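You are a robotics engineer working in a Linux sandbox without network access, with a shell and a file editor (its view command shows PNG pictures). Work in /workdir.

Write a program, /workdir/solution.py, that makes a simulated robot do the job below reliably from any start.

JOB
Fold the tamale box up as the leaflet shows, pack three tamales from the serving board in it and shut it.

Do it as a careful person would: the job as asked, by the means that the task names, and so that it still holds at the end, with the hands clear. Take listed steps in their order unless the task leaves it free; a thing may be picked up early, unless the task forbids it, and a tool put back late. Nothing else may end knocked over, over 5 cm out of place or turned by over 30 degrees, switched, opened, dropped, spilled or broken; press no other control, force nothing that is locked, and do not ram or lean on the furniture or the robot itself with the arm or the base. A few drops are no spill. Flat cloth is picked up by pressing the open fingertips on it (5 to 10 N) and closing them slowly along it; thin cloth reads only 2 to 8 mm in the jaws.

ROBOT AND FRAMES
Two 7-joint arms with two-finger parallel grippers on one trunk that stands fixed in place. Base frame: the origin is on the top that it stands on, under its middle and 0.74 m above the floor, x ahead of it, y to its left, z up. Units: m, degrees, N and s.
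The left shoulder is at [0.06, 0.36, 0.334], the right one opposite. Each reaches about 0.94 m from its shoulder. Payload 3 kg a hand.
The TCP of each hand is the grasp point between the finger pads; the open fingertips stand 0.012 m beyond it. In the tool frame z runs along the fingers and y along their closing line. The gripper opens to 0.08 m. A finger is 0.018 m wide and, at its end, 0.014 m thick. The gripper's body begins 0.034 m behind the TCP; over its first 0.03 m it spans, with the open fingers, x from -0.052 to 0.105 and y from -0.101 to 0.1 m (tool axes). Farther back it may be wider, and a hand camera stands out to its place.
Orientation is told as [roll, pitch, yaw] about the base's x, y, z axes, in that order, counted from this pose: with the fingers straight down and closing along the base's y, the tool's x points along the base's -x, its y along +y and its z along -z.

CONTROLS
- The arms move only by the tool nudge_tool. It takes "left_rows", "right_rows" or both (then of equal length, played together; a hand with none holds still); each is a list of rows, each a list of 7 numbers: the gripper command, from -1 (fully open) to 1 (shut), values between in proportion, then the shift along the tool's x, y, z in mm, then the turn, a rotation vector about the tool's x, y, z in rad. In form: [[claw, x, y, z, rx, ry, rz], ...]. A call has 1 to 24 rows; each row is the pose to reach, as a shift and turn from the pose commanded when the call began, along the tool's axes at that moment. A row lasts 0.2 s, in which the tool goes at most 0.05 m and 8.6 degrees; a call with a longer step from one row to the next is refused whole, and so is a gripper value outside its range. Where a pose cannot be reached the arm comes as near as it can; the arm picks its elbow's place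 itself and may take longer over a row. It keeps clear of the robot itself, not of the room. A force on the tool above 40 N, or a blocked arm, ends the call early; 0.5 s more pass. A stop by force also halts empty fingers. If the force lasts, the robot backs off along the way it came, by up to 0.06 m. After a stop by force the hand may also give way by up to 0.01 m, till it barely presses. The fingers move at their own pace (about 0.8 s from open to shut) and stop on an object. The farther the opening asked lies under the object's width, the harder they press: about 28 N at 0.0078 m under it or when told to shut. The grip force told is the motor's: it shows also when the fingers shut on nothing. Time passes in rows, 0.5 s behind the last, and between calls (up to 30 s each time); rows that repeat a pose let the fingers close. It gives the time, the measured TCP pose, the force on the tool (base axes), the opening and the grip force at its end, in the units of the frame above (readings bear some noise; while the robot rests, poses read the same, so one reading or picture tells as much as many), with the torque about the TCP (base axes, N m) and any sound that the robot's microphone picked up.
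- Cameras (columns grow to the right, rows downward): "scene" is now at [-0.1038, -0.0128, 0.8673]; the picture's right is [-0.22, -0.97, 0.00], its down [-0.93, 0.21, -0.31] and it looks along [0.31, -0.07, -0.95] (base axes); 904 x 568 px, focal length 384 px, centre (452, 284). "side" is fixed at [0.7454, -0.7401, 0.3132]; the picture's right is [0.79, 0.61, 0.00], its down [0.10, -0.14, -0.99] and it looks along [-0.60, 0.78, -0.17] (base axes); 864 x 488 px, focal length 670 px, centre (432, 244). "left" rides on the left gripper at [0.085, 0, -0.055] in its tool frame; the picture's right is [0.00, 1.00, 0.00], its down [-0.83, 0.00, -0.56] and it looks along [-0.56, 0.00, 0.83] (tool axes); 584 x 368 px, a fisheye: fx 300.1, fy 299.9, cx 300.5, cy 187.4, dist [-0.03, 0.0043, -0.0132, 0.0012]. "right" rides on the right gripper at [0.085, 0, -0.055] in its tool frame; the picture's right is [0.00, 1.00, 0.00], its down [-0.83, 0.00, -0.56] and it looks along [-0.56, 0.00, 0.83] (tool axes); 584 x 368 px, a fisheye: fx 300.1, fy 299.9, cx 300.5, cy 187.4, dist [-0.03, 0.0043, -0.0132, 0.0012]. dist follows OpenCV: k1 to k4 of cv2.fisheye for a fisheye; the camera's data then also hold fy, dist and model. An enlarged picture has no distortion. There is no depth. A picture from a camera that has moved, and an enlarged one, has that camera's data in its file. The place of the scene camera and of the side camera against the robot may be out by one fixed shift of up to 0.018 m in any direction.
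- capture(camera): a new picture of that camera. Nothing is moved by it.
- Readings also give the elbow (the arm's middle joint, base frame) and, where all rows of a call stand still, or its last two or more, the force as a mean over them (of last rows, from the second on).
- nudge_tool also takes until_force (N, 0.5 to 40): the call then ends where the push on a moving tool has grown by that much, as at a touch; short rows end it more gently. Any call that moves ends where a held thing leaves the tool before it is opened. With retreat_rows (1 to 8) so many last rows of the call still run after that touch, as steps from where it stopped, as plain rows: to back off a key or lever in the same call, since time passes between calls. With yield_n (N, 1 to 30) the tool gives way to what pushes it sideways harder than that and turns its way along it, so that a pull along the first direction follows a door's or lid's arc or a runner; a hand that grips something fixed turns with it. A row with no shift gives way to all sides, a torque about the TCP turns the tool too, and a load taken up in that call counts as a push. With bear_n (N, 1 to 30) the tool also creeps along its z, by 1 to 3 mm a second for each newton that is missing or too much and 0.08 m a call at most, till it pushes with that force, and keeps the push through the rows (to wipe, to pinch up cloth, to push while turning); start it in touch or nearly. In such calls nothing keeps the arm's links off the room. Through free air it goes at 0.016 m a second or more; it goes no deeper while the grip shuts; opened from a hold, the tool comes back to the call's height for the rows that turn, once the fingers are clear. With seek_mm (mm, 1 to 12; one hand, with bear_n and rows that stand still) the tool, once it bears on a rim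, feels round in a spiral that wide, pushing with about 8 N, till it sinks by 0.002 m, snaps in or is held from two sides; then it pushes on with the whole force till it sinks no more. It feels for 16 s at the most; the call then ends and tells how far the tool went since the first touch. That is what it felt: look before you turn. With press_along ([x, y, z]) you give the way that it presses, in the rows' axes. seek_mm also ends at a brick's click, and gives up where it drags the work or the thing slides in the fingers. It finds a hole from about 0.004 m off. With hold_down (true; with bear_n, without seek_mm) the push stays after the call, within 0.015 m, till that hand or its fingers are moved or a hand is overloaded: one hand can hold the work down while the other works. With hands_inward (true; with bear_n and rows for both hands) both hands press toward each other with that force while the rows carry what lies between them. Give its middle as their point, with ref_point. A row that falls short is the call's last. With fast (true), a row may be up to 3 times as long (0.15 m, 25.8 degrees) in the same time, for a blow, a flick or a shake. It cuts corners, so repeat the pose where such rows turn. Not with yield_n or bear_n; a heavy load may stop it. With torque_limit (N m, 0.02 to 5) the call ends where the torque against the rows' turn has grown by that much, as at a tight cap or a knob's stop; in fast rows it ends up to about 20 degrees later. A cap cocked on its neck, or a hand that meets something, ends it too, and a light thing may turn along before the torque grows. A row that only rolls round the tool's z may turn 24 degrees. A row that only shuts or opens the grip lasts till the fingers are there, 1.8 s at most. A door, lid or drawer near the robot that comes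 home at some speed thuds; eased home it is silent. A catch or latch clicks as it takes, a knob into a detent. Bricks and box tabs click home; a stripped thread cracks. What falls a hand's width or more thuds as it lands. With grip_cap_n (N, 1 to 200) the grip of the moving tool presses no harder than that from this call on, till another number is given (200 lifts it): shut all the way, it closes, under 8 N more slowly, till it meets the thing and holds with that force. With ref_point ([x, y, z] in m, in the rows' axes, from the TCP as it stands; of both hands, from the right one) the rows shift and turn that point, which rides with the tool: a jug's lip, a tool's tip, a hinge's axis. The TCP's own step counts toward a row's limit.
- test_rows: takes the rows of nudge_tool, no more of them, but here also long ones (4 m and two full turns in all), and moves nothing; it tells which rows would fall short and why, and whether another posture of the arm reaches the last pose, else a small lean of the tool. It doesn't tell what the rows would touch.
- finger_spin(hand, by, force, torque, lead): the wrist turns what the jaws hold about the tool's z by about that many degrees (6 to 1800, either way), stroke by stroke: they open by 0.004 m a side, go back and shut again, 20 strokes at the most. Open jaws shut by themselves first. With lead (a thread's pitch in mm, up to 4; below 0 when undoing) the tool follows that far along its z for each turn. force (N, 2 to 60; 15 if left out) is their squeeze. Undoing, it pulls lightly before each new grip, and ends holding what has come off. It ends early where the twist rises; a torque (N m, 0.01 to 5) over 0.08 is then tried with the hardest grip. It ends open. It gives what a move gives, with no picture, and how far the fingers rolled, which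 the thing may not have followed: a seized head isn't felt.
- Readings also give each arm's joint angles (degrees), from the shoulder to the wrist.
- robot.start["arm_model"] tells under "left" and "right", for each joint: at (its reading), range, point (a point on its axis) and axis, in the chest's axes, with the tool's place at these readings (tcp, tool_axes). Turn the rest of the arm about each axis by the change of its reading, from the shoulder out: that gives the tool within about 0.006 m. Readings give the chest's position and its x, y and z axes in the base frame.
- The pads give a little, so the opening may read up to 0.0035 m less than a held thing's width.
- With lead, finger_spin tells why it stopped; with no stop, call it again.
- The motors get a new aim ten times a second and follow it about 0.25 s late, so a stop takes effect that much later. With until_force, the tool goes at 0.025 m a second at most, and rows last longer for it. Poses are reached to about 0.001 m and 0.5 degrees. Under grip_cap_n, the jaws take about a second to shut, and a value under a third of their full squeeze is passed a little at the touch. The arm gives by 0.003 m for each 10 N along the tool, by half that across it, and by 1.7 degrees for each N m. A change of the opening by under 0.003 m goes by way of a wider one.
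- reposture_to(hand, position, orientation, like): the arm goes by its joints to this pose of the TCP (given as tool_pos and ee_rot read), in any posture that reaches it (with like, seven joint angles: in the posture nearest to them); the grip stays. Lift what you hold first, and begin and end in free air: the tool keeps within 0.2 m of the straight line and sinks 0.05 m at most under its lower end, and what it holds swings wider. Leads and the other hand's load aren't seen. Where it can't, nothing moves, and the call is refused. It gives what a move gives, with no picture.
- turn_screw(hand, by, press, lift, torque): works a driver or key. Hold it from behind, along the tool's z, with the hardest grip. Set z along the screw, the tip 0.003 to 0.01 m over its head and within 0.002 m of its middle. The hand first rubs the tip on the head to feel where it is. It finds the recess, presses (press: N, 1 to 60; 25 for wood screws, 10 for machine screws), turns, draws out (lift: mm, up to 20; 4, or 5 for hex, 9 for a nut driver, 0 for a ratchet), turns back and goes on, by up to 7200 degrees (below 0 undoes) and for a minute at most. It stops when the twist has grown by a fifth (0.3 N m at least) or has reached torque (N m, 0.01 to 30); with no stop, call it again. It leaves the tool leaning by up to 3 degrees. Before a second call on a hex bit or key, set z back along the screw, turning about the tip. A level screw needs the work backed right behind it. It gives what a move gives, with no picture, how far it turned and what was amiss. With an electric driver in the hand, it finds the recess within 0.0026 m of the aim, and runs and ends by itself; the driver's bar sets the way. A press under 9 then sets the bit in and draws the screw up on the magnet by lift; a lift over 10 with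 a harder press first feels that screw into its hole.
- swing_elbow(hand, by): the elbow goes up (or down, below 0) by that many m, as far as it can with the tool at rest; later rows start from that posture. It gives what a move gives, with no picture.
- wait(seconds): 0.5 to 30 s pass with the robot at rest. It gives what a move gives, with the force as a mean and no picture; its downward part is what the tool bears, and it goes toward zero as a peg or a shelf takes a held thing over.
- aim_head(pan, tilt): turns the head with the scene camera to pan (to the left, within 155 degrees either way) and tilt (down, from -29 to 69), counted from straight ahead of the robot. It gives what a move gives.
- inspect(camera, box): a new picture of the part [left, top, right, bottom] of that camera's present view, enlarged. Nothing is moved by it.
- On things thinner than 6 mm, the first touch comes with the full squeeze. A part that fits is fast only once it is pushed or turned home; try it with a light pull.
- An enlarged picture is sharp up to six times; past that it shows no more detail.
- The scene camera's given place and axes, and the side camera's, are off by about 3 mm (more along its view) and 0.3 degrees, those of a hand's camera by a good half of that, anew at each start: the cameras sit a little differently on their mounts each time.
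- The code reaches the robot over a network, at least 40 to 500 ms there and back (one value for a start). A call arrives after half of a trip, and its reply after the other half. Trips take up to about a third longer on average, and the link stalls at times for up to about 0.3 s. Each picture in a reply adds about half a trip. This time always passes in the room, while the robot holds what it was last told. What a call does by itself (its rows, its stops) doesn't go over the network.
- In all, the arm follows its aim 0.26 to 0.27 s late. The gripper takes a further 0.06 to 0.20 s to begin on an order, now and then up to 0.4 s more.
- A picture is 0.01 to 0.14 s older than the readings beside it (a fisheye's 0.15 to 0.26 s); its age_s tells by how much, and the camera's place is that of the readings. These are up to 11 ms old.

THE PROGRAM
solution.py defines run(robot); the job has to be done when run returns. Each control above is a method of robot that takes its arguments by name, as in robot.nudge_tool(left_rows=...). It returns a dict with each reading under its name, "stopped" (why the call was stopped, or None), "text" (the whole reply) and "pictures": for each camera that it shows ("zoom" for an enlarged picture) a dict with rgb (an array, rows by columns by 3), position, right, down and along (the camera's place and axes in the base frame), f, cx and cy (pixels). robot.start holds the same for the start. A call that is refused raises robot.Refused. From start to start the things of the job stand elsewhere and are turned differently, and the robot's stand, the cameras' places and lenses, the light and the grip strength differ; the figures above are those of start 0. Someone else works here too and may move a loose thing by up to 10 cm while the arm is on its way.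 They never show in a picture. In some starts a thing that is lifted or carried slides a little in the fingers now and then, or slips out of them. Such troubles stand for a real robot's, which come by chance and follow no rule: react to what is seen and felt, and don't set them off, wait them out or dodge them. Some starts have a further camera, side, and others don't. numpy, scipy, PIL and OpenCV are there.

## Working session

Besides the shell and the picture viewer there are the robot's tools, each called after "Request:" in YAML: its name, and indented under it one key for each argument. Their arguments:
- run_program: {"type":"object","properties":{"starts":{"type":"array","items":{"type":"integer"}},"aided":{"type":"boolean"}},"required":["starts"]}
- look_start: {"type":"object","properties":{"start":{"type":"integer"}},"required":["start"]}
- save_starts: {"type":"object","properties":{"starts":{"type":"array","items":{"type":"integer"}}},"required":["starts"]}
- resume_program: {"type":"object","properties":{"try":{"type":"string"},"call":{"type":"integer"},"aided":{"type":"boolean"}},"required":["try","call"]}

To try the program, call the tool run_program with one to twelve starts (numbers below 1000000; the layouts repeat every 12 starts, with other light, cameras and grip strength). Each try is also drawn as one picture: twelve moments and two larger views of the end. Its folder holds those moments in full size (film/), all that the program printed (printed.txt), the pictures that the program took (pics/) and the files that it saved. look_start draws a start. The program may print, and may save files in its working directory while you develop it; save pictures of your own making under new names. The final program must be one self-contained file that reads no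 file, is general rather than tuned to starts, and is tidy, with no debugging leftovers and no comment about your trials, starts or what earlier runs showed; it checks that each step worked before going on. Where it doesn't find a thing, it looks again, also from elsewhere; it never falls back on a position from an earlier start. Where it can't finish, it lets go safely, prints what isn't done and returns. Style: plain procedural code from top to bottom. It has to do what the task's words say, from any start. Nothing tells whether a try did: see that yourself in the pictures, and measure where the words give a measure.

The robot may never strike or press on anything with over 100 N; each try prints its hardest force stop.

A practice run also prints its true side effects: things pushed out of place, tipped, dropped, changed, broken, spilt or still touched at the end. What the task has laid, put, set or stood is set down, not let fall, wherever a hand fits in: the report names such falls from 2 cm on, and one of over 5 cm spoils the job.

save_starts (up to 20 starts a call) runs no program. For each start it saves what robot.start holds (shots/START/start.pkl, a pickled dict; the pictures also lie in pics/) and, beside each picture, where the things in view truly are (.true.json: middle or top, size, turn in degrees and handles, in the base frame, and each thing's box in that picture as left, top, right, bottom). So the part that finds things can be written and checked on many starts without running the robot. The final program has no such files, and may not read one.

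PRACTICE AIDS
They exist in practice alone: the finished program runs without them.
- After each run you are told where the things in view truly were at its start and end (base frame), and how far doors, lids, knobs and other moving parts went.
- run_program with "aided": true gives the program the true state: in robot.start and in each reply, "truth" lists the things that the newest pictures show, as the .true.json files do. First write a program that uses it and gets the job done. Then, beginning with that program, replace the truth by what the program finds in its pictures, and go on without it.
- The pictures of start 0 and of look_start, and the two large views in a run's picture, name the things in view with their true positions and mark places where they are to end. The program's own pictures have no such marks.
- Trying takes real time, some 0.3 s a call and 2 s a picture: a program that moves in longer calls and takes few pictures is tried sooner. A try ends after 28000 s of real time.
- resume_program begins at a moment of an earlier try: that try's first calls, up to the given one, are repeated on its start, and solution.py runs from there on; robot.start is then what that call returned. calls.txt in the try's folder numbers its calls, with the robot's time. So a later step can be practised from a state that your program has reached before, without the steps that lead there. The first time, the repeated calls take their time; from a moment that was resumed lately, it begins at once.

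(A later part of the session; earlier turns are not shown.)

```bash
cd /workdir; for r in 004 005 006 007 008 009 011 012 013 014 015; do d=$(ls -d runs/${r}_*|head -1); echo "== $d $(wc -l < $d/printed.txt)"; done; for e in 3 4 5 6 7; do echo "--- e$e"; cut -c1-200 dev/e$e.py | head -24; done
```

```text
== runs/004_start0 38
== runs/005_start0 44
== runs/006_start0 35
== runs/007_start0 39
== runs/008_start0 26
== runs/009_start0 34
== runs/011_start0 14
== runs/012_start0 19
== runs/013_start0 14
== runs/014_start0 14
== runs/015_start0 2
--- e3
def run(robot):
    begin(robot)
    truebox(things())
    move({'left':[(np.array([0.45,0.3,0.3]),orient(-30),1)]})
    for i in range(3): wait(0.5,hands=['left'])
    move({'left':[(np.array([0.45,0.3,0.2]),orient(-30),1)]})
    for i in range(2): wait(0.5,hands=['left'])
    move({'left':[(np.array([0.45,0.2,0.2]),orient(-30),1)]},settle=3)
    for i in range(2): wait(0.5,hands=['left'])
    move({'left':[(np.array([0.45,0.3,0.3]),orient(-30),1)]},settle=3)
    for i in range(1): wait(0.5,hands=['left'])
    move({'right':[(np.array([0.35,-0.05,0.25]),orient(45),0),(B(0,-50,100),orient(90+S.yaw),1),(B(0,-50,22),orient(90+S.yaw))]},tag='go')
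    wait(1,hands=['right'])
    move({'right':[(B(0,-50,5),orient(90+S.yaw))]},tag='touch',until_force=3,step=0.002)
    z=measured('right')[0][2]*1000
    move({'right':[S.cmd['right']]*3},tag='bear',bear_n=20,hold_down=True)
    R=orient(-90+S.yaw); Y=65
    move({'left':[(B(170,Y+30,200),R),(B(160,Y,20),R)]},tag='go',settle=2)
    move({'left':[(B(160,Y,5),R)]},tag='touch',until_force=2,step=0.002)
    z=S.cmd['left'][0][2]*1000+0.2
    move({'left':[(B(160,Y,z),R)]},settle=2); wait(2)
    move({'left':[(B(145,Y,z),R)]},tag='edge',until_force=6,step=0.001); wait(2)
    x0=(rot([0,0,1],-S.yaw)@(S.cmd['left'][0]-S.c))[0]*1000
    print('x0',x0)
--- e4
def run(robot):
    begin(robot); S.c=np.array([0.153,0.098,0]); S.yaw=-8
    R=orient(-90+S.yaw); Y=65; z=12.6
    move({'left':[(B(155,Y,z),R)]},settle=4,step=0.002)
    for x in np.arange(153.5,150.4,-0.5):
        move({'left':[(B(x,Y,z),R)]},tag=f'x{x}',settle=6); show('',['right'])
    peek('side')
    def arc(a): return (B(x-54*(1-np.cos(np.radians(a))),Y,z+50*np.sin(np.radians(a))),R)
    a0=0
    for a1 in (4,8,12,16,20,30,60,90):
        move({'left':[arc(a) for a in np.linspace(a0,a1,5)[1:]]},tag=f'arc{a1}',settle=8); a0=a1
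        peek('side')
    move({'left':[(B(170,Y,60),R)]},tag='off',step=0.01,settle=2)
    peek('side')
    robot.wait(seconds=10)
    peek('side')
--- e5
def run(robot):
    begin(robot); truebox(things())
    move({'left':[(np.array([0.45,0.3,0.3]),orient(-60),1),(np.array([0.45,0.25,0.25]),orient(-180))]})
    move({'right':[(np.array([0.35,-0.05,0.25]),orient(0),-1),(B(10,0,100),orient(S.yaw),-1),(B(10,0,22),orient(S.yaw))]},tag='go',settle=3)
    move({'right':[(B(10,0,5),orient(S.yaw))]},tag='touch',until_force=3,step=0.002)
    move({'right':[S.cmd['right']]*3},tag='bear',bear_n=10,hold_down=True)
    z=measured('right')[0][2]*1000
    S.c=np.array([0.185,0.09,0]); S.yaw=0
    move({'right':[(B(10,0,z),orient(0))]},tag='drag',step=0.003,turn=1,bear_n=10,settle=3)
    move({'right':[(B(10,0,40),orient(0))]},tag='up')
    truebox(peek('right'))
    move({'right':[(B(-50,0,30),orient(S.yaw)),(B(-50,0,20),orient(S.yaw))]},tag='go',settle=3)
    move({'right':[(B(-50,0,5),orient(S.yaw))]},tag='touch',until_force=3,step=0.002)
    move({'right':[S.cmd['right']]*3},tag='bear',bear_n=28,hold_down=True)
    R=orient(-180+S.yaw); Y=0; z=12.7
    move({'left':[(B(190,Y+30,200),R),(B(155,Y,20),R)]},tag='go',settle=3)
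    move({'left':[(B(155,Y,z),R)]},settle=4,step=0.002)
    for x in np.arange(149,143,-0.75):
        r=move({'left':[(B(x,Y,z),R)]},tag=f'x{x}',settle=4)
        if r['left_wrist_force'][0]>8: break
    def arc(a): return (B(x-53*(1-np.cos(np.radians(a))),Y,z+50*np.sin(np.radians(a))),R)
    a0=0
    for a1 in (5,10,15,20,30,45,60,90):
        move({'left':[arc(a) for a in np.linspace(a0,a1,5)[1:]]},tag=f'arc{a1}',settle=8); a0=a1
--- e6
def run(robot):
    begin(robot); S.c=np.array([0.1555,0.0995,0]); S.yaw=-7.4
    show('start'); peek('left')
    wait(1); peek('left')
    R=orient(-180+S.yaw); Y=0; z=12.0
    move({'left':[(B(150,Y,z),R)]},settle=4,step=0.002); show('',['right']); peek('left'); print(S.last['text'])
--- e7
def run(robot):
    begin(robot); truebox(things())
    m=1 if abs(S.yaw)<90 else -1
    F='right' if m>0 else 'left'
    y0=S.yaw+90 if m>0 else S.yaw+90
    y0=(y0+180)%360-180
    move({F:[(np.array([0.3,-0.15*m,0.35]),orient(y0/2),-1),(B(0,0,120),orient(y0),-1),(B(0,0,22),orient(y0))]},tag='go',settle=3)
    move({F:[(B(0,0,12),orient(y0))]},tag='press',step=0.003,settle=4)
    p=B(0,0,12)
    d=np.array([0.006 if S.c[0]<0.2 else -0.004,-0.006*m,0])
    for i in range(5):
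        move({F:[(p+d*(i+1),orient(y0))]},tag='drag',step=0.003,settle=3); print(S.last[F+'_ft_torque'])
    peek(F)
```

```bash
cd /workdir; ls dev runs | tail -80; cat dev/base.py
```

```text
m.py
mock.py
mont.py
ops.py
ops_old.py
ops_old2.py
opt.py
r1.py
r2.py
s1.py
s2.py
s3.py
util.py
x.py

runs:
002_start8
003_start8
004_start0
005_start0
006_start0
007_start0
008_start0
009_start0
010_start0
010_start3
010_start9
011_start0
012_start0
013_start0
014_start0
015_start0
016_start0
017_start0
018_start0
019_start0
020_start0
021_start0
022_start0
023_start0
024_start0
025_start9
026_start9
027_start7
028_start3
029_start7
030_start7
031_start7
032_start7
033_start7
034_start7
035_start7
036_start7
037_start7
038_start7
039_start7
040_start7
041_start7
042_start7
043_start7
044_start7
045_start7
046_start7
047_start7
048_start0
049_start0
050_start7
051_start7
052_start7
053_start7
054_start7
055_start7
056_start7
057_start7
058_start7
059_start7
060_start7
061_start7
062_start7
063_start7
import numpy as np, cv2, time, re
from scipy.spatial.transform import Rotation as Rot
DOWN = np.diag([-1.0, 1.0, -1.0])
X, Y, Z = np.eye(3)
OPEN, SHUT = -1.0, 1.0
class S: pass
class Abort(Exception): pass
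def rot(axis, deg): return Rot.from_rotvec(np.asarray(axis, float) * np.radians(deg)).as_matrix()
def cs(a): return np.cos(np.radians(a)), np.sin(np.radians(a))
def claw(w): return float(np.clip(1 - w / 40, -1, 1))
def reading(h, name): return S.last[S.arm[h] + '_' + name]
def measured(h):
    R = S.M @ Rot.from_euler('xyz', reading(h, 'ee_rot'), degrees=True).as_matrix() @ DOWN @ S.M
    return 1000 * S.M @ reading(h, 'tool_pos'), R
def force(h):
    f = S.last.get(S.arm[h] + '_mean force', reading(h, 'wrist_force'))
    return rot(Z, -S.box[2]) @ S.M @ f
def begin(robot, m):
    S.robot = robot; S.last = robot.start; S.m = m; S.M = np.diag([1.0, m, 1.0])
    S.arm = {'L': 'left', 'F': 'right'} if m > 0 else {'L': 'right', 'F': 'left'}
    S.cmd = {h: measured(h) for h in 'LF'}
    S.grip = {h: claw(1000 * reading(h, 'opening')) for h in 'LF'}
    S.box = np.zeros(3); S.model = getattr(S, 'model', None) or robot.start.get('arm_model') or __import__('pickle').load(open('/workdir/shots/0/start.pkl', 'rb'))['arm_model']
def pose(x, y, z, yaw=0, lx=0, ly=0, frame=(0, 0, 0)):
    F = rot(Z, frame[2])
    R = F @ rot(Y, lx) @ rot(X, -ly) @ rot(Z, yaw) @ DOWN
    return F @ [x, y, z] + [frame[0], frame[1], 0] - 12 * R[:, 2], R
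def at(x, y, z, yaw=0, lx=0, ly=0): return pose(x, y, z, yaw, lx, ly, S.box)
def tip(h, p=None):
    p, R = p or measured(h)
    return rot(Z, -S.box[2]) @ (p + 12 * R[:, 2] - [S.box[0], S.box[1], 0])
def shifted(p, x=0, y=0, z=0): return p[0] + rot(Z, S.box[2]) @ [x, y, z], p[1]
def between(a, b, t):
    return a[0] + (b[0] - a[0]) * t, a[1] @ Rot.from_rotvec(Rot.from_matrix(a[1].T @ b[1]).as_rotvec() * t).as_matrix()
def row(base, p, g):
    turn = S.m * S.M @ Rot.from_matrix(base[1].T @ p[1]).as_rotvec()
    return [float(v) for v in (g, *(S.M @ base[1].T @ (p[0] - base[0])), *turn)]
def steps(paths, step, turn):
    """The paths cut into rows: a list of {hand: (place, axes, claw)}."""
    rows = []; now = {h: (*S.cmd[h], S.grip[h]) for h in paths}
    for goals in zip(*paths.values()):
        goals = {h: (*goal, now[h][2])[:3] for h, goal in zip(paths, goals)}
        count = max(max(np.linalg.norm(goals[h][0] - now[h][0]) / step, np.degrees(Rot.from_matrix(now[h][1].T @ goals[h][1]).magnitude()) / turn) for h in paths)
        count = max(1, int(np.ceil(count - 1e-6)))
        rows += [{h: (*between(now[h], goals[h], (k + 1) / count), goals[h][2]) for h in paths} for k in range(count)]
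        now = goals
    return rows
def play(rows, tag, **kw):
    """Returns the rows that are left after a stop."""
    done = 0
    for part in np.array_split(np.arange(len(rows)), -(-len(rows) // 24)):
        S.last = S.robot.nudge_tool(**{S.arm[h] + '_rows': [row(S.cmd[h], rows[i][h][:2], rows[i][h][2]) for i in part] for h in rows[0]}, **kw)
        short = [k for k in S.last if 'out of reach' in k]
        if short: print('   SHORT', tag, [(k[:5], S.last[k][:150]) for k in short])
        if S.last['stopped'] or short:
            k = re.search(r'row (\d+)', S.last['stopped'] or '')
            left = rows[part[0] + max(0, min(int(k.group(1)), len(part)) - 3):] if k else rows[part[-1]:]
            for h in 'LF' if S.last['stopped'] else rows[0]: S.cmd[h] = measured(h)
            for h in rows[0]: S.grip[h] = left[0][h][2]
            return left
        for h, (p, R, g) in rows[part[-1]].items(): S.cmd[h], S.grip[h] = (p, R), g
    return []
def move(step=40, turn=8.0, settle=0, tag='', L=None, F=None, gentle=False, **kw):
    paths = {h: p for h, p in (('L', L), ('F', F)) if p}; aims = {h: (*S.cmd[h], S.grip[h]) for h in 'LF'}
    rows = steps(paths, step, turn); rows += rows[-1:] * settle
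    for k in range(4):
        rows = play(rows, tag, **kw)
        if not rows or gentle or 'until_force' in kw: break
        why = S.last['stopped'] or ''
        if k == 3 or not ('held thing left' in why or step <= 10 and 'passed its limit' in why):
            show(tag, paths); posture('L'); posture('F'); S.fails = getattr(S, 'fails', 0) + 1
            if S.fails > getattr(S, 'allow', 0): raise Abort()
            return S.last
        print('   STOP', tag, S.last['stopped'][8:100], len(rows))
        rows = [{**aims, **r} for r in rows]; rows = steps({h: [rows[0][h]] for h in 'LF'}, 2, 2) + rows
    if 'bear_n' in kw:
        for h in paths: S.cmd[h] = measured(h)
    show(tag, paths)
    return S.last
def grip(h, g, settle=1, **kw): return move(**{h: [(*S.cmd[h], g)]}, settle=settle, **kw)
# ---- practice helpers
def r1(v): return '[' + ' '.join(f'{x:.1f}' for x in v) + ']'
def things(): return {t['name'].replace('tamale box ', ''): t for t in S.last.get('truth', [])}
def hinges():
    near, far = ('left', 'right') if S.m > 0 else ('right', 'left')
    out = []
    for k, v in sorted(things().items()):
        if 'now' in v and abs(v['now']) > 1.5:
            k = k.replace(near, 'N').replace(far, 'F').replace('front ear', 'fe').replace('back ear', 'be').replace('lid wing', 'wg').replace('side', 's').replace(' wall', '').replace('wall ', '').replace(' ', '')
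            out.append(f"{k}={v['now']:.0f}")
    for k in ('box leaflet', 'serving board'):
        if k in things():
            c = 1000 * np.array(things()[k]['centre']); S.seen = getattr(S, 'seen', {})
            if np.abs(c - S.seen.setdefault(k, c)).max() > 1.5: out.append(f'MOVED {k} {r1(c - S.seen[k])}'); S.seen[k] = c
    b = things().get('tamale box')
    if b: out.append(f"box={r1(truepose())}" + (f" tilt={b['tilt']}" if b['tilt'] else ''))
    return ' '.join(out)
def truepose():
    b = things()['tamale box']
    yaw = b['yaw'] if S.m > 0 else 180 - b['yaw']
    return np.array([1000 * b['centre'][0], 1000 * S.m * b['centre'][1], (yaw + 180) % 360 - 180])
def show(tag, hands):
    st = S.last['stopped'] or ''
    if getattr(S, 'verbose', 0):
        for h in hands: print(f"   {h} {[int(v) for v in measured(h)[0]]} q", [int(v) for v in reading(h, 'joint angles')])
    if (not tag or tag in ('swing', 'park')) and not st:
        text = hinges()
        if 'MOVED' in text: print('   ', S.last['t'], text)
        return
    s = f"{tag} t={S.last['t']:.0f}"
    for h in hands: s += f" {h}={r1(tip(h))} e={r1(tip(h) - tip(h, S.cmd[h]))} f={r1(force(h))} q4,5={int(reading(h, 'joint angles')[3])},{int(reading(h, 'joint angles')[4])}"
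    print(s, 'touch' if 'as much as was asked' in st else st[8:90], '|', hinges())
def snap(*cams):
    for c in cams:
        try: S.last = {**S.last, 'truth': S.robot.capture(camera=c).get('truth', [])}
        except S.robot.Refused: pass
    print('   SNAP', hinges())
def reach(h, poses):
    r = S.robot.test_rows(**{S.arm[h] + '_rows': [row(S.cmd[h], p, S.grip[h]) for p in poses]})
    return r['text'][:170]
def aided_begin(robot):
    b = [t for t in robot.start['truth'] if t['name'] == 'tamale box'][0]
    begin(robot, 1 if abs(b['yaw']) < 90 else -1)
    S.box = truepose(); hinges()
def press(h, p, newtons, tag=''):
    move(**{h: [shifted(p, z=10)]}, settle=2)
    move(**{h: [shifted(p, z=-newtons / 3.3)]}, step=2.5, settle=3, tag=tag)
import re
def first_short(h, via, poses):
    t = S.robot.test_rows(**{S.arm[h] + '_rows': [row(S.cmd[h], p, S.grip[h]) for p in via + poses]})['text']
    m = re.search(r'fall short: row ([\d, ]+) \(row \d+: ([^;]*)', t)
    if not m: return len(poses), ''
    k = [int(v) for v in m.group(1).split(',')]
    return k[0] - 1 - len(via), m.group(2).replace("the arm would meet the robot's ", '').replace(' at its end (1 is at the shoulder)', '').replace('joint ', 'j')
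def posture(h): print('   ', h, 'q', [int(v) for v in reading(h, 'joint angles')], 'elbow', [int(v) for v in 1000 * S.M @ reading(h, 'elbow')])
def run(robot):
    try: main(robot)
    except Abort: snap('side'); print('ABORTED')
    except robot.Refused as e: print('REFUSED', e)
```

```bash
cd /workdir; cat dev/ops.py; cat dev/s1.py dev/s2.py dev/s3.py dev/e32.py
```

```text
from scipy.optimize import least_squares
def chain(h, q):
    """Tool place, tool axes and the points on the joints' axes at these joint angles."""
    m = S.model['left' if h == 'L' else 'right']; R = np.eye(3); t = np.array([0, 0, 334.0]); points = []
    for p, a, d in zip(1000 * np.array(m['point']), m['axis'], q - np.array(m['at'])):
        points.append(R @ p + t); R = R @ rot(a / np.linalg.norm(a), d); t = points[-1] - R @ p
    return R @ m['tcp'] * 1000 + t, R @ np.array(m['tool_axes']).T, points
def elbow_out(h, points):
    """How far the elbow stands off the upright plane through shoulder and wrist, in degrees, away from the mast."""
    line = points[5] - points[1]; line /= np.linalg.norm(line); arm = points[3] - points[1]
    return np.degrees(np.arctan2(arm @ np.cross(Z, line) * (1 if h == 'L' else -1), arm @ (Z - line * line[2])))
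def joints_for(h, goal, out):
    side = 1 if h == 'L' else -1; p, R = goal
    def miss(q):
        a, B, points = chain(h, q)
        return np.r_[a - p, 200 * Rot.from_matrix(B @ R.T).as_rotvec(), elbow_out(h, points) - out]
    azimuth = np.degrees(np.arctan2(360 - side * p[1], p[0] - 60))
    yaw = (side * np.degrees(np.arctan2(-R[1, 0], -R[0, 0])) + 250) % 360 - 250
    return least_squares(miss, [azimuth - 2 * out, 15 + abs(out) / 2, 2 * out, 150, -out, 30, azimuth + yaw + out], xtol=1e-5, max_nfev=60).x
def go(h, goal, out, tag=''):
    p, R = goal; like = joints_for(h, goal, out)
    for k in range(2):
        try:
            S.last = S.robot.reposture_to(hand=S.arm[h], position=list(S.M @ p / 1000), like=list(like),
                                          orientation=list(Rot.from_matrix(S.M @ R @ S.M @ DOWN).as_euler('xyz', degrees=True)))
            break
        except S.robot.Refused:
            print('   REFUSED', h, [int(v) for v in reading(h, 'joint angles')], [int(v) for v in like])
            if k == 0: move(**{h: [goal]}, step=25, turn=6, settle=1)
    S.cmd[h] = goal; show(tag, h)
    if S.last['stopped']: raise Abort()
    miss = np.abs(like - reading(h, 'joint angles')).max()
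    if miss > 8: print('   POSTURE', [int(v) for v in like], [int(v) for v in reading(h, 'joint angles')])
def locate():
    S.last = S.robot.wait(seconds=0.5); S.box = truepose()
def lift(h, dz=60):
    move(**{h: [shifted(S.cmd[h], z=z) for z in (2.5, 5, 7.5, 10, 14, 20, dz)]}, step=20)
PARK = {'L': (350, 170, 320, -60), 'F': (330, -170, 220, 45)}
def park(*hands, via=()):
    move(**{h: list(via) + [pose(*PARK[h])] for h in hands}, settle=1, tag='park')
def spot(x, y):
    """The place on the flat blank (box frame) nearest to a place on the table."""
    p = (rot(Z, -S.box[2]) @ [x - S.box[0], y - S.box[1], 0])[:2]
    return min((np.clip(p, lo, hi) for lo, hi in (([-100, -65], [100, 65]), ([-50, -125], [50, 200]))), key=lambda q: np.hypot(*(q - p)))
def slide(goal, x, y, yaw):
    start = S.box
    move(F=[(*at(x, y, 75, yaw), OPEN), at(x, y, 13, yaw)], step=25, settle=2)
    move(F=[at(x, y, 0, yaw)], step=2.5, settle=3, tag='press')
    move(F=[pose(x, y, 0, yaw, frame=start + t * (goal - start)) for t in np.linspace(0, 1, 5)[1:]], step=4.5, turn=3, settle=2, tag='slide')
    lift('F', 75); locate()
def fetch(goal):
    for k in range(5):
        miss = np.array(goal) - S.box
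        if np.hypot(*miss[:2]) < 9 and abs(miss[2]) < 4: return
        slide(S.box + 1.1 * miss, *spot(170, 70), 20 - S.box[2] - miss[2] / 2)
def against(point, normals, yaw, lx=0, ly=0):
    """Pose whose shut fingertips touch the planes through a point (box frame)."""
    R = pose(0, 0, 0, yaw, lx, ly)[1]; point = np.array(point, float)
    for n in normals:
        v = -R.T @ n
        point = point + n * (5.5 * abs(v[0]) + 14 * abs(v[1]) - 3.5 * v[2] + 3.5 * np.hypot(v[0], v[2]))
    return at(*point, yaw, lx, ly)
def other(h): return 'F' if h == 'L' else 'L'
def rest_on(h, x, y, yaw):
    move(**{h: [at(x, y, 12, yaw)]}, step=25, settle=2)
    move(**{h: [at(x, y, 2, yaw)]}, step=2.5, settle=1)
def bear(h, newtons=23):
    for k in range(3):
        miss = newtons - force(h)[2]
        if abs(miss) < 3 or (k and hasattr(S, 'mock')): break
        move(**{h: [shifted(S.cmd[h], z=-np.clip(miss / 3, -3, 7.5))]}, step=2.5, settle=3, tag='bear')
def raise_flap(h, hinge, u, width, hand0, hand1, push, final=92, over=0):
    go = lambda path, **kw: move(**{h: path}, **kw)
    hinge = np.array([*hinge, 0.0]); hand0 = np.array(hand0, float); hand1 = np.array(hand1, float)
    edge = lambda out, z: against(hinge + u * out + Z * z, [u, Z], *(hand0 + (hand1 - hand0) * np.clip(1 - out / (width - 6), 0, 1)))
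    height = lambda: (tip(h) - tip(h, edge(width, 0)))[2]
    go([edge(width + 5, 12)], step=18, settle=1)
    go([edge(width + 5, 3)], step=3, settle=2)
    offset = height() - 3
    go([edge(width + 5, -0.6 - offset)], step=0.6, settle=2, tag='land', gentle=True)
    bear(other(h))
    low = 0.7 - min(offset, 1.0) * 0.5
    out = width - push / 3
    go([edge(width + 5, low), edge(width + 5, low), edge(out, low)], step=1.0, settle=3, tag='push')
    for k in range(3):
        miss = push - u @ force(h)
        if miss < 1.5 or hasattr(S, 'mock'): break
        out -= min(miss / 2.2, 4)
        go([edge(out, low)], step=1.2, settle=2, tag='push')
    off = 0 if hasattr(S, 'mock') else u @ (tip(h) - tip(h, edge(width, 0))) + 0.5
    S.box[:2] += (rot(Z, S.box[2]) @ u * off)[:2]; out -= off
    arc = lambda a: edge(out - width * (1 - cs(a)[0]), low + (width - 4) * cs(a)[1])
    go([arc(a) for a in np.arange(3, 58, 3)], settle=1, tag='arc')
    go([edge(width * 0.9, width * 0.85), edge(width + 3, width * 0.55), edge(width + 3, 6)], step=6, settle=1, tag='drop')
    face = lambda a: edge(0.55 * width / np.tan(np.radians(a)), 0.55 * width)
    go([edge(width * 0.88, 7), edge(width * 0.72, 20), edge(width * 0.5, 27), face(75), face(final)], step=4, settle=2, tag='up')
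    if over:
        def lie(a, r=36):
            c, n = cs(a); return against(hinge + u * (r * c + 1.5 * n) + Z * (1.5 + r * n - 1.5 * c), [u * n - Z * c], *hand1)
        go([lie(a) for a in np.linspace(128, over, 5)], step=2.5, settle=2, tag='over')
        go([lie(a) for a in (140, 120, 100, 80, 65)] + [edge(0.5 * width, width + 25)], step=8, settle=1, tag='back'); return
    go([edge(0.2 * width, 0.62 * width), edge(0.75 * width, width), edge(0.8 * width, width + 25)], step=8, settle=1, tag='back')
def wall_pose(s, y, r, lean, yaw, out=0, ly=0):
    c, n = cs(lean)
    return at(s * (86.5 + out - r * n), y, 1.5 + r * c, yaw, -s * lean, ly)
def pinch(h, s, y, yaw, psi, lean=0, out=8, width=64, r=20, enter=None):
    enter = y if enter is None else enter
    grip(h, claw(width), 0); go(h, wall_pose(s, enter, 80, lean, yaw, out, -8), psi)
    move(**{h: [wall_pose(s, enter, r + 8, lean, yaw, out, -4), wall_pose(s, y, r, lean, yaw, out)]}, step=14, settle=1)
    move(**{h: [(*wall_pose(s, y, r, lean, yaw, out * (1 - t)), claw(width * (1 - t))) for t in np.linspace(0, 1, 8)[1:]]}, step=10, settle=4, tag='pinch')
    S.hold = (h, s, y, yaw, r); S.lean = lean
def tilt(lean):
    h, s, y, yaw, r = S.hold
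    move(**{h: [wall_pose(s, y, r, a, yaw) for a in np.linspace(S.lean, lean, 8)[1:]]}, settle=2, tag='lean'); S.lean = lean
def carry(goal, lean=None):
    h, s, y, yaw, r = S.hold; start = S.box; path = []; lean = S.lean if lean is None else lean
    for t in np.linspace(0, 1, 7)[1:]:
        S.box = start + t * (np.array(goal) - start); path.append(wall_pose(s, y, r, S.lean + t * (lean - S.lean), yaw))
    move(**{h: path}, step=10, turn=4, settle=2, tag='carry'); S.lean = lean
def release():
    h, s, y, yaw, r = S.hold
    move(**{h: [(*wall_pose(s, y, r, S.lean, yaw, 10 * t), claw(60 * t)) for t in (0.25, 0.5, 0.75, 1)]}, settle=2)
    move(**{h: [wall_pose(s, y, 85, S.lean, yaw, 10)]}, step=15, tag='release')
def fold_ear(h, s, e, start, hand, out, final=112, width=40):
    def post(x, y, z):
        p, R = at(s * x, e * y, z, *hand); across = rot(Z, S.box[2]) @ X
        return p - s * np.sign(R[:, 1] @ across) * R[:, 1] * (width / 2 + 7), R
    arc = lambda a: post(86.5 - 42 * cs(a)[1], 71 + 42 * cs(a)[0], 18 + min(a, 90) / 5)
    grip(h, claw(width), 0); go(h, post(start, 108, 90), out); move(**{h: [post(start, 108, 14)]}, step=15)
    move(**{h: [arc(a) for a in np.arange(0, 61, 15)]}, step=6, tag='ear60')
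    move(**{h: [arc(a) for a in np.linspace(75, final, 5)]}, step=7, settle=2, tag='earmax')
    move(**{h: [arc(a) for a in np.linspace(final, 25, 5)[1:]] + [shifted(arc(15), z=75)]}, step=14, tag='earoff')
def resume(robot, m, grips):
    begin(robot, m); S.grip = grips; locate(); hinges()
ASIDE = {'L': (335, 190, 270, -20, 15), 'F': (335, -230, 190, 30, 12)}
def aside(h): go(h, pose(*ASIDE[h]), 30, 'aside')
def sides(foot):
    move(**{h: [(np.r_[S.cmd[h][0][:2], 330], S.cmd[h][1])] for h in 'LF'})
    move(F=[pose(330, -260, 300, 30)]); move(L=[pose(330, 20, 300, -20), pose(280, 0, 130, -20)], tag='pre'); go('L', pose(280, 20, 130, -20, 10), 25); aside('L')
    move(F=[pose(250, -60, 200, 20), pose(170, 70, 100, 20)], tag='pre'); go('F', pose(170, 70, 100, 20), 20); locate()
    fetch([min(165, foot - 185), 115, 10])
    grip('F', OPEN, 0); go('F', at(-55, -5, 60, 15), 25)
    rest_on('F', -55, -5, 15)
    grip('L', SHUT, 0); go('L', at(165, 5, 100, 0, 15), 37)
    raise_flap('L', (86.5, 5), X, 52, (0, 0, 0), (0, 28, 0), 14, 85)
    aside('L'); lift('F', 90); aside('F'); locate()
    pinch('L', 1, -45, -90, 20, 0, 14, 72, 16); tilt(26)
    carry([min(227, foot - 125), 135, 11]); release(); aside('L'); locate()
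    grip('F', SHUT, 0); go('F', at(-143, -15, 80, 0, 15), 30); move(F=[at(-153, -15, 30, 0, 15)], tag='come')
    grip('L', claw(36), 0); go('L', at(70, -10, 90, -30, 10), 35)
    rest_on('L', 58, -10, -30)
    raise_flap('F', (-86.5, -15), -X, 52, (0, 15, 0), (0, -4, 0), 14, 118, 155)
    go('F', pose(130, 0, 110, 30, 15), 20); aside('F'); lift('L', 25); move(L=[at(65, -35, 95, -45, 12)]); locate()
def ears(foot):
    pinch('L', 1, 48, -90, 4, 10, 6, 72, 22, -40)
    carry([foot - 170, 88, -3], 0)
    fold_ear('F', 1, -1, 114, (93, -13, -12), 20)
    carry([foot - 142, 150, 16], 8)
    fold_ear('F', -1, -1, 132, (93, -8, -12), 8)
    go('F', at(-20, -150, 100, 45, -5, -5), 10)
    carry([foot - 143, 132, 16], 0)
def P(x, y, z, w=0, lx=0, ly=0, yaw=0):
    """Pose that has the outer corner of the finger on the box's side at a point."""
    p, R = at(x, y, z, yaw, lx, ly); return p - R[:, 1] * (w / 2 + 14), R, claw(w)
def front_up(x, push=5):
    go('F', P(x, -196, 60)[:2], 10)
    move(F=[P(x, -196, 12)], step=18, settle=1); move(F=[P(x, -196, 3)], step=3, settle=2)
    offset = tip('F')[2] - 3
    move(F=[P(x, -196, -0.6 - offset)], step=0.6, settle=2, tag='land', gentle=True)
    low = 0.7 - min(offset, 1.0) * 0.5; y = -183 + push / 3
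    move(F=[P(x, -196, low), P(x, -196, low), P(x, y, low)], step=1.0, settle=3, tag='push')
    for k in range(3):
        miss = push + force('F')[1]
        if miss < 1 or hasattr(S, 'mock'): break
        y += min(miss / 2, 3); move(F=[P(x, y, low)], step=1.0, settle=2, tag='push')
    curl = lambda a: P(x, y + 109 - 51.5 * cs(a)[0] - 7 * cs(1.85 * a)[0] - 50.5 * cs(2.6 * a)[0] + a / 8, low + 51.5 * cs(a)[1] + 7 * cs(1.85 * a)[1] + 49 * cs(2.6 * a)[1])
    move(F=[curl(a) for a in np.arange(1, 14.5, 1)], settle=1, tag='arc')
    move(F=[P(x, -150, 52), P(x, -130, 55)], step=4, settle=1, tag='B')
def J(x, y, z, w, lx=0, ly=0):
    """Pose that has the inner corner of the outer finger at a point."""
    p, R = at(x, y, z, 0, lx, ly); return p + R[:, 1] * w / 2, R, claw(w)
def front_second(x):
    move(F=[P(x, -160, 56), P(x, -190, 55), J(x, -190, 55, 72), J(x, -184, 14, 66)], step=10, settle=1, tag='drop')
    move(F=[J(x, -125.5 - 57 * cs(a)[0] - 1.5, 57 * cs(a)[1] - 18, 57 * cs(a)[0] * 1.2) for a in np.arange(35, 91, 5)], step=6, settle=4, tag='pinch')
    print(reading('F', 'opening'))
    hold = lambda a: (*at(x, -75.5 - 51.5 * cs(a)[0], 39 + 51.5 * cs(a)[1]), SHUT)
    for a0 in (0, 45): move(F=[hold(a) for a in np.arange(a0 + 5, a0 + 46, 5)], step=6, settle=2, tag='lift')
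    move(F=[J(x, -85, 90, 25), J(x, -105, 90, 45), J(x, -130, 95, 70), J(x, -150, 120, 70), P(x, -160, 115), P(x, -160, 50)], step=12, settle=1, tag='round')
def roll(x0, x):
    for p in ((x0, -100, 52, 0, 0, -6), (x0 * 0.5 + x * 0.5, -74, 62, 12, -3, -12), (x, -54, 68, 28, -7, -15), (x, -36, 66, 32, -7, -15), (x, -24, 58, 42, -7, -15), (x, -22, 44, 43, -7, -12), (x, -26, 32, 38, -7, -8),
              (x, -32, 22, 31, -7, -4), (x, -42, 18, 21, -7, 0), (x, -53, 18, 9, -7, 0)):
        move(F=[P(*p)], step=4, settle=2, tag=f'r{p[1]},{p[2]}'); heard()
        if p[1] in (-36, -22): snap('left')
def heard():
    for line in S.last['text'].split('\n'):
        if 'sound' in line or 'click' in line or 'heard' in line: print('      ', line)
def news():
    print('    ', round(1000 * reading('F', 'opening'), 1), reading('F', 'grasp_force'), {k: S.last[k] for k in S.last if k not in S.keys and 'allow' not in k})
def main(robot):
    resume(robot, -1, {'L': SHUT, 'F': claw(11)}); x = -45; S.cmd['L'] = shifted(S.cmd['L'], z=-2.1); S.keys = set(S.last)
    grip('F', SHUT, 4, tag='shut'); news()
    for k in range(4): move(F=[shifted(S.cmd['F'], z=-2.5)], step=1.5, settle=2, tag='down'); news()
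    grip('F', claw(30), 3, tag='open'); news(); lift('F', 70); snap('left')
```

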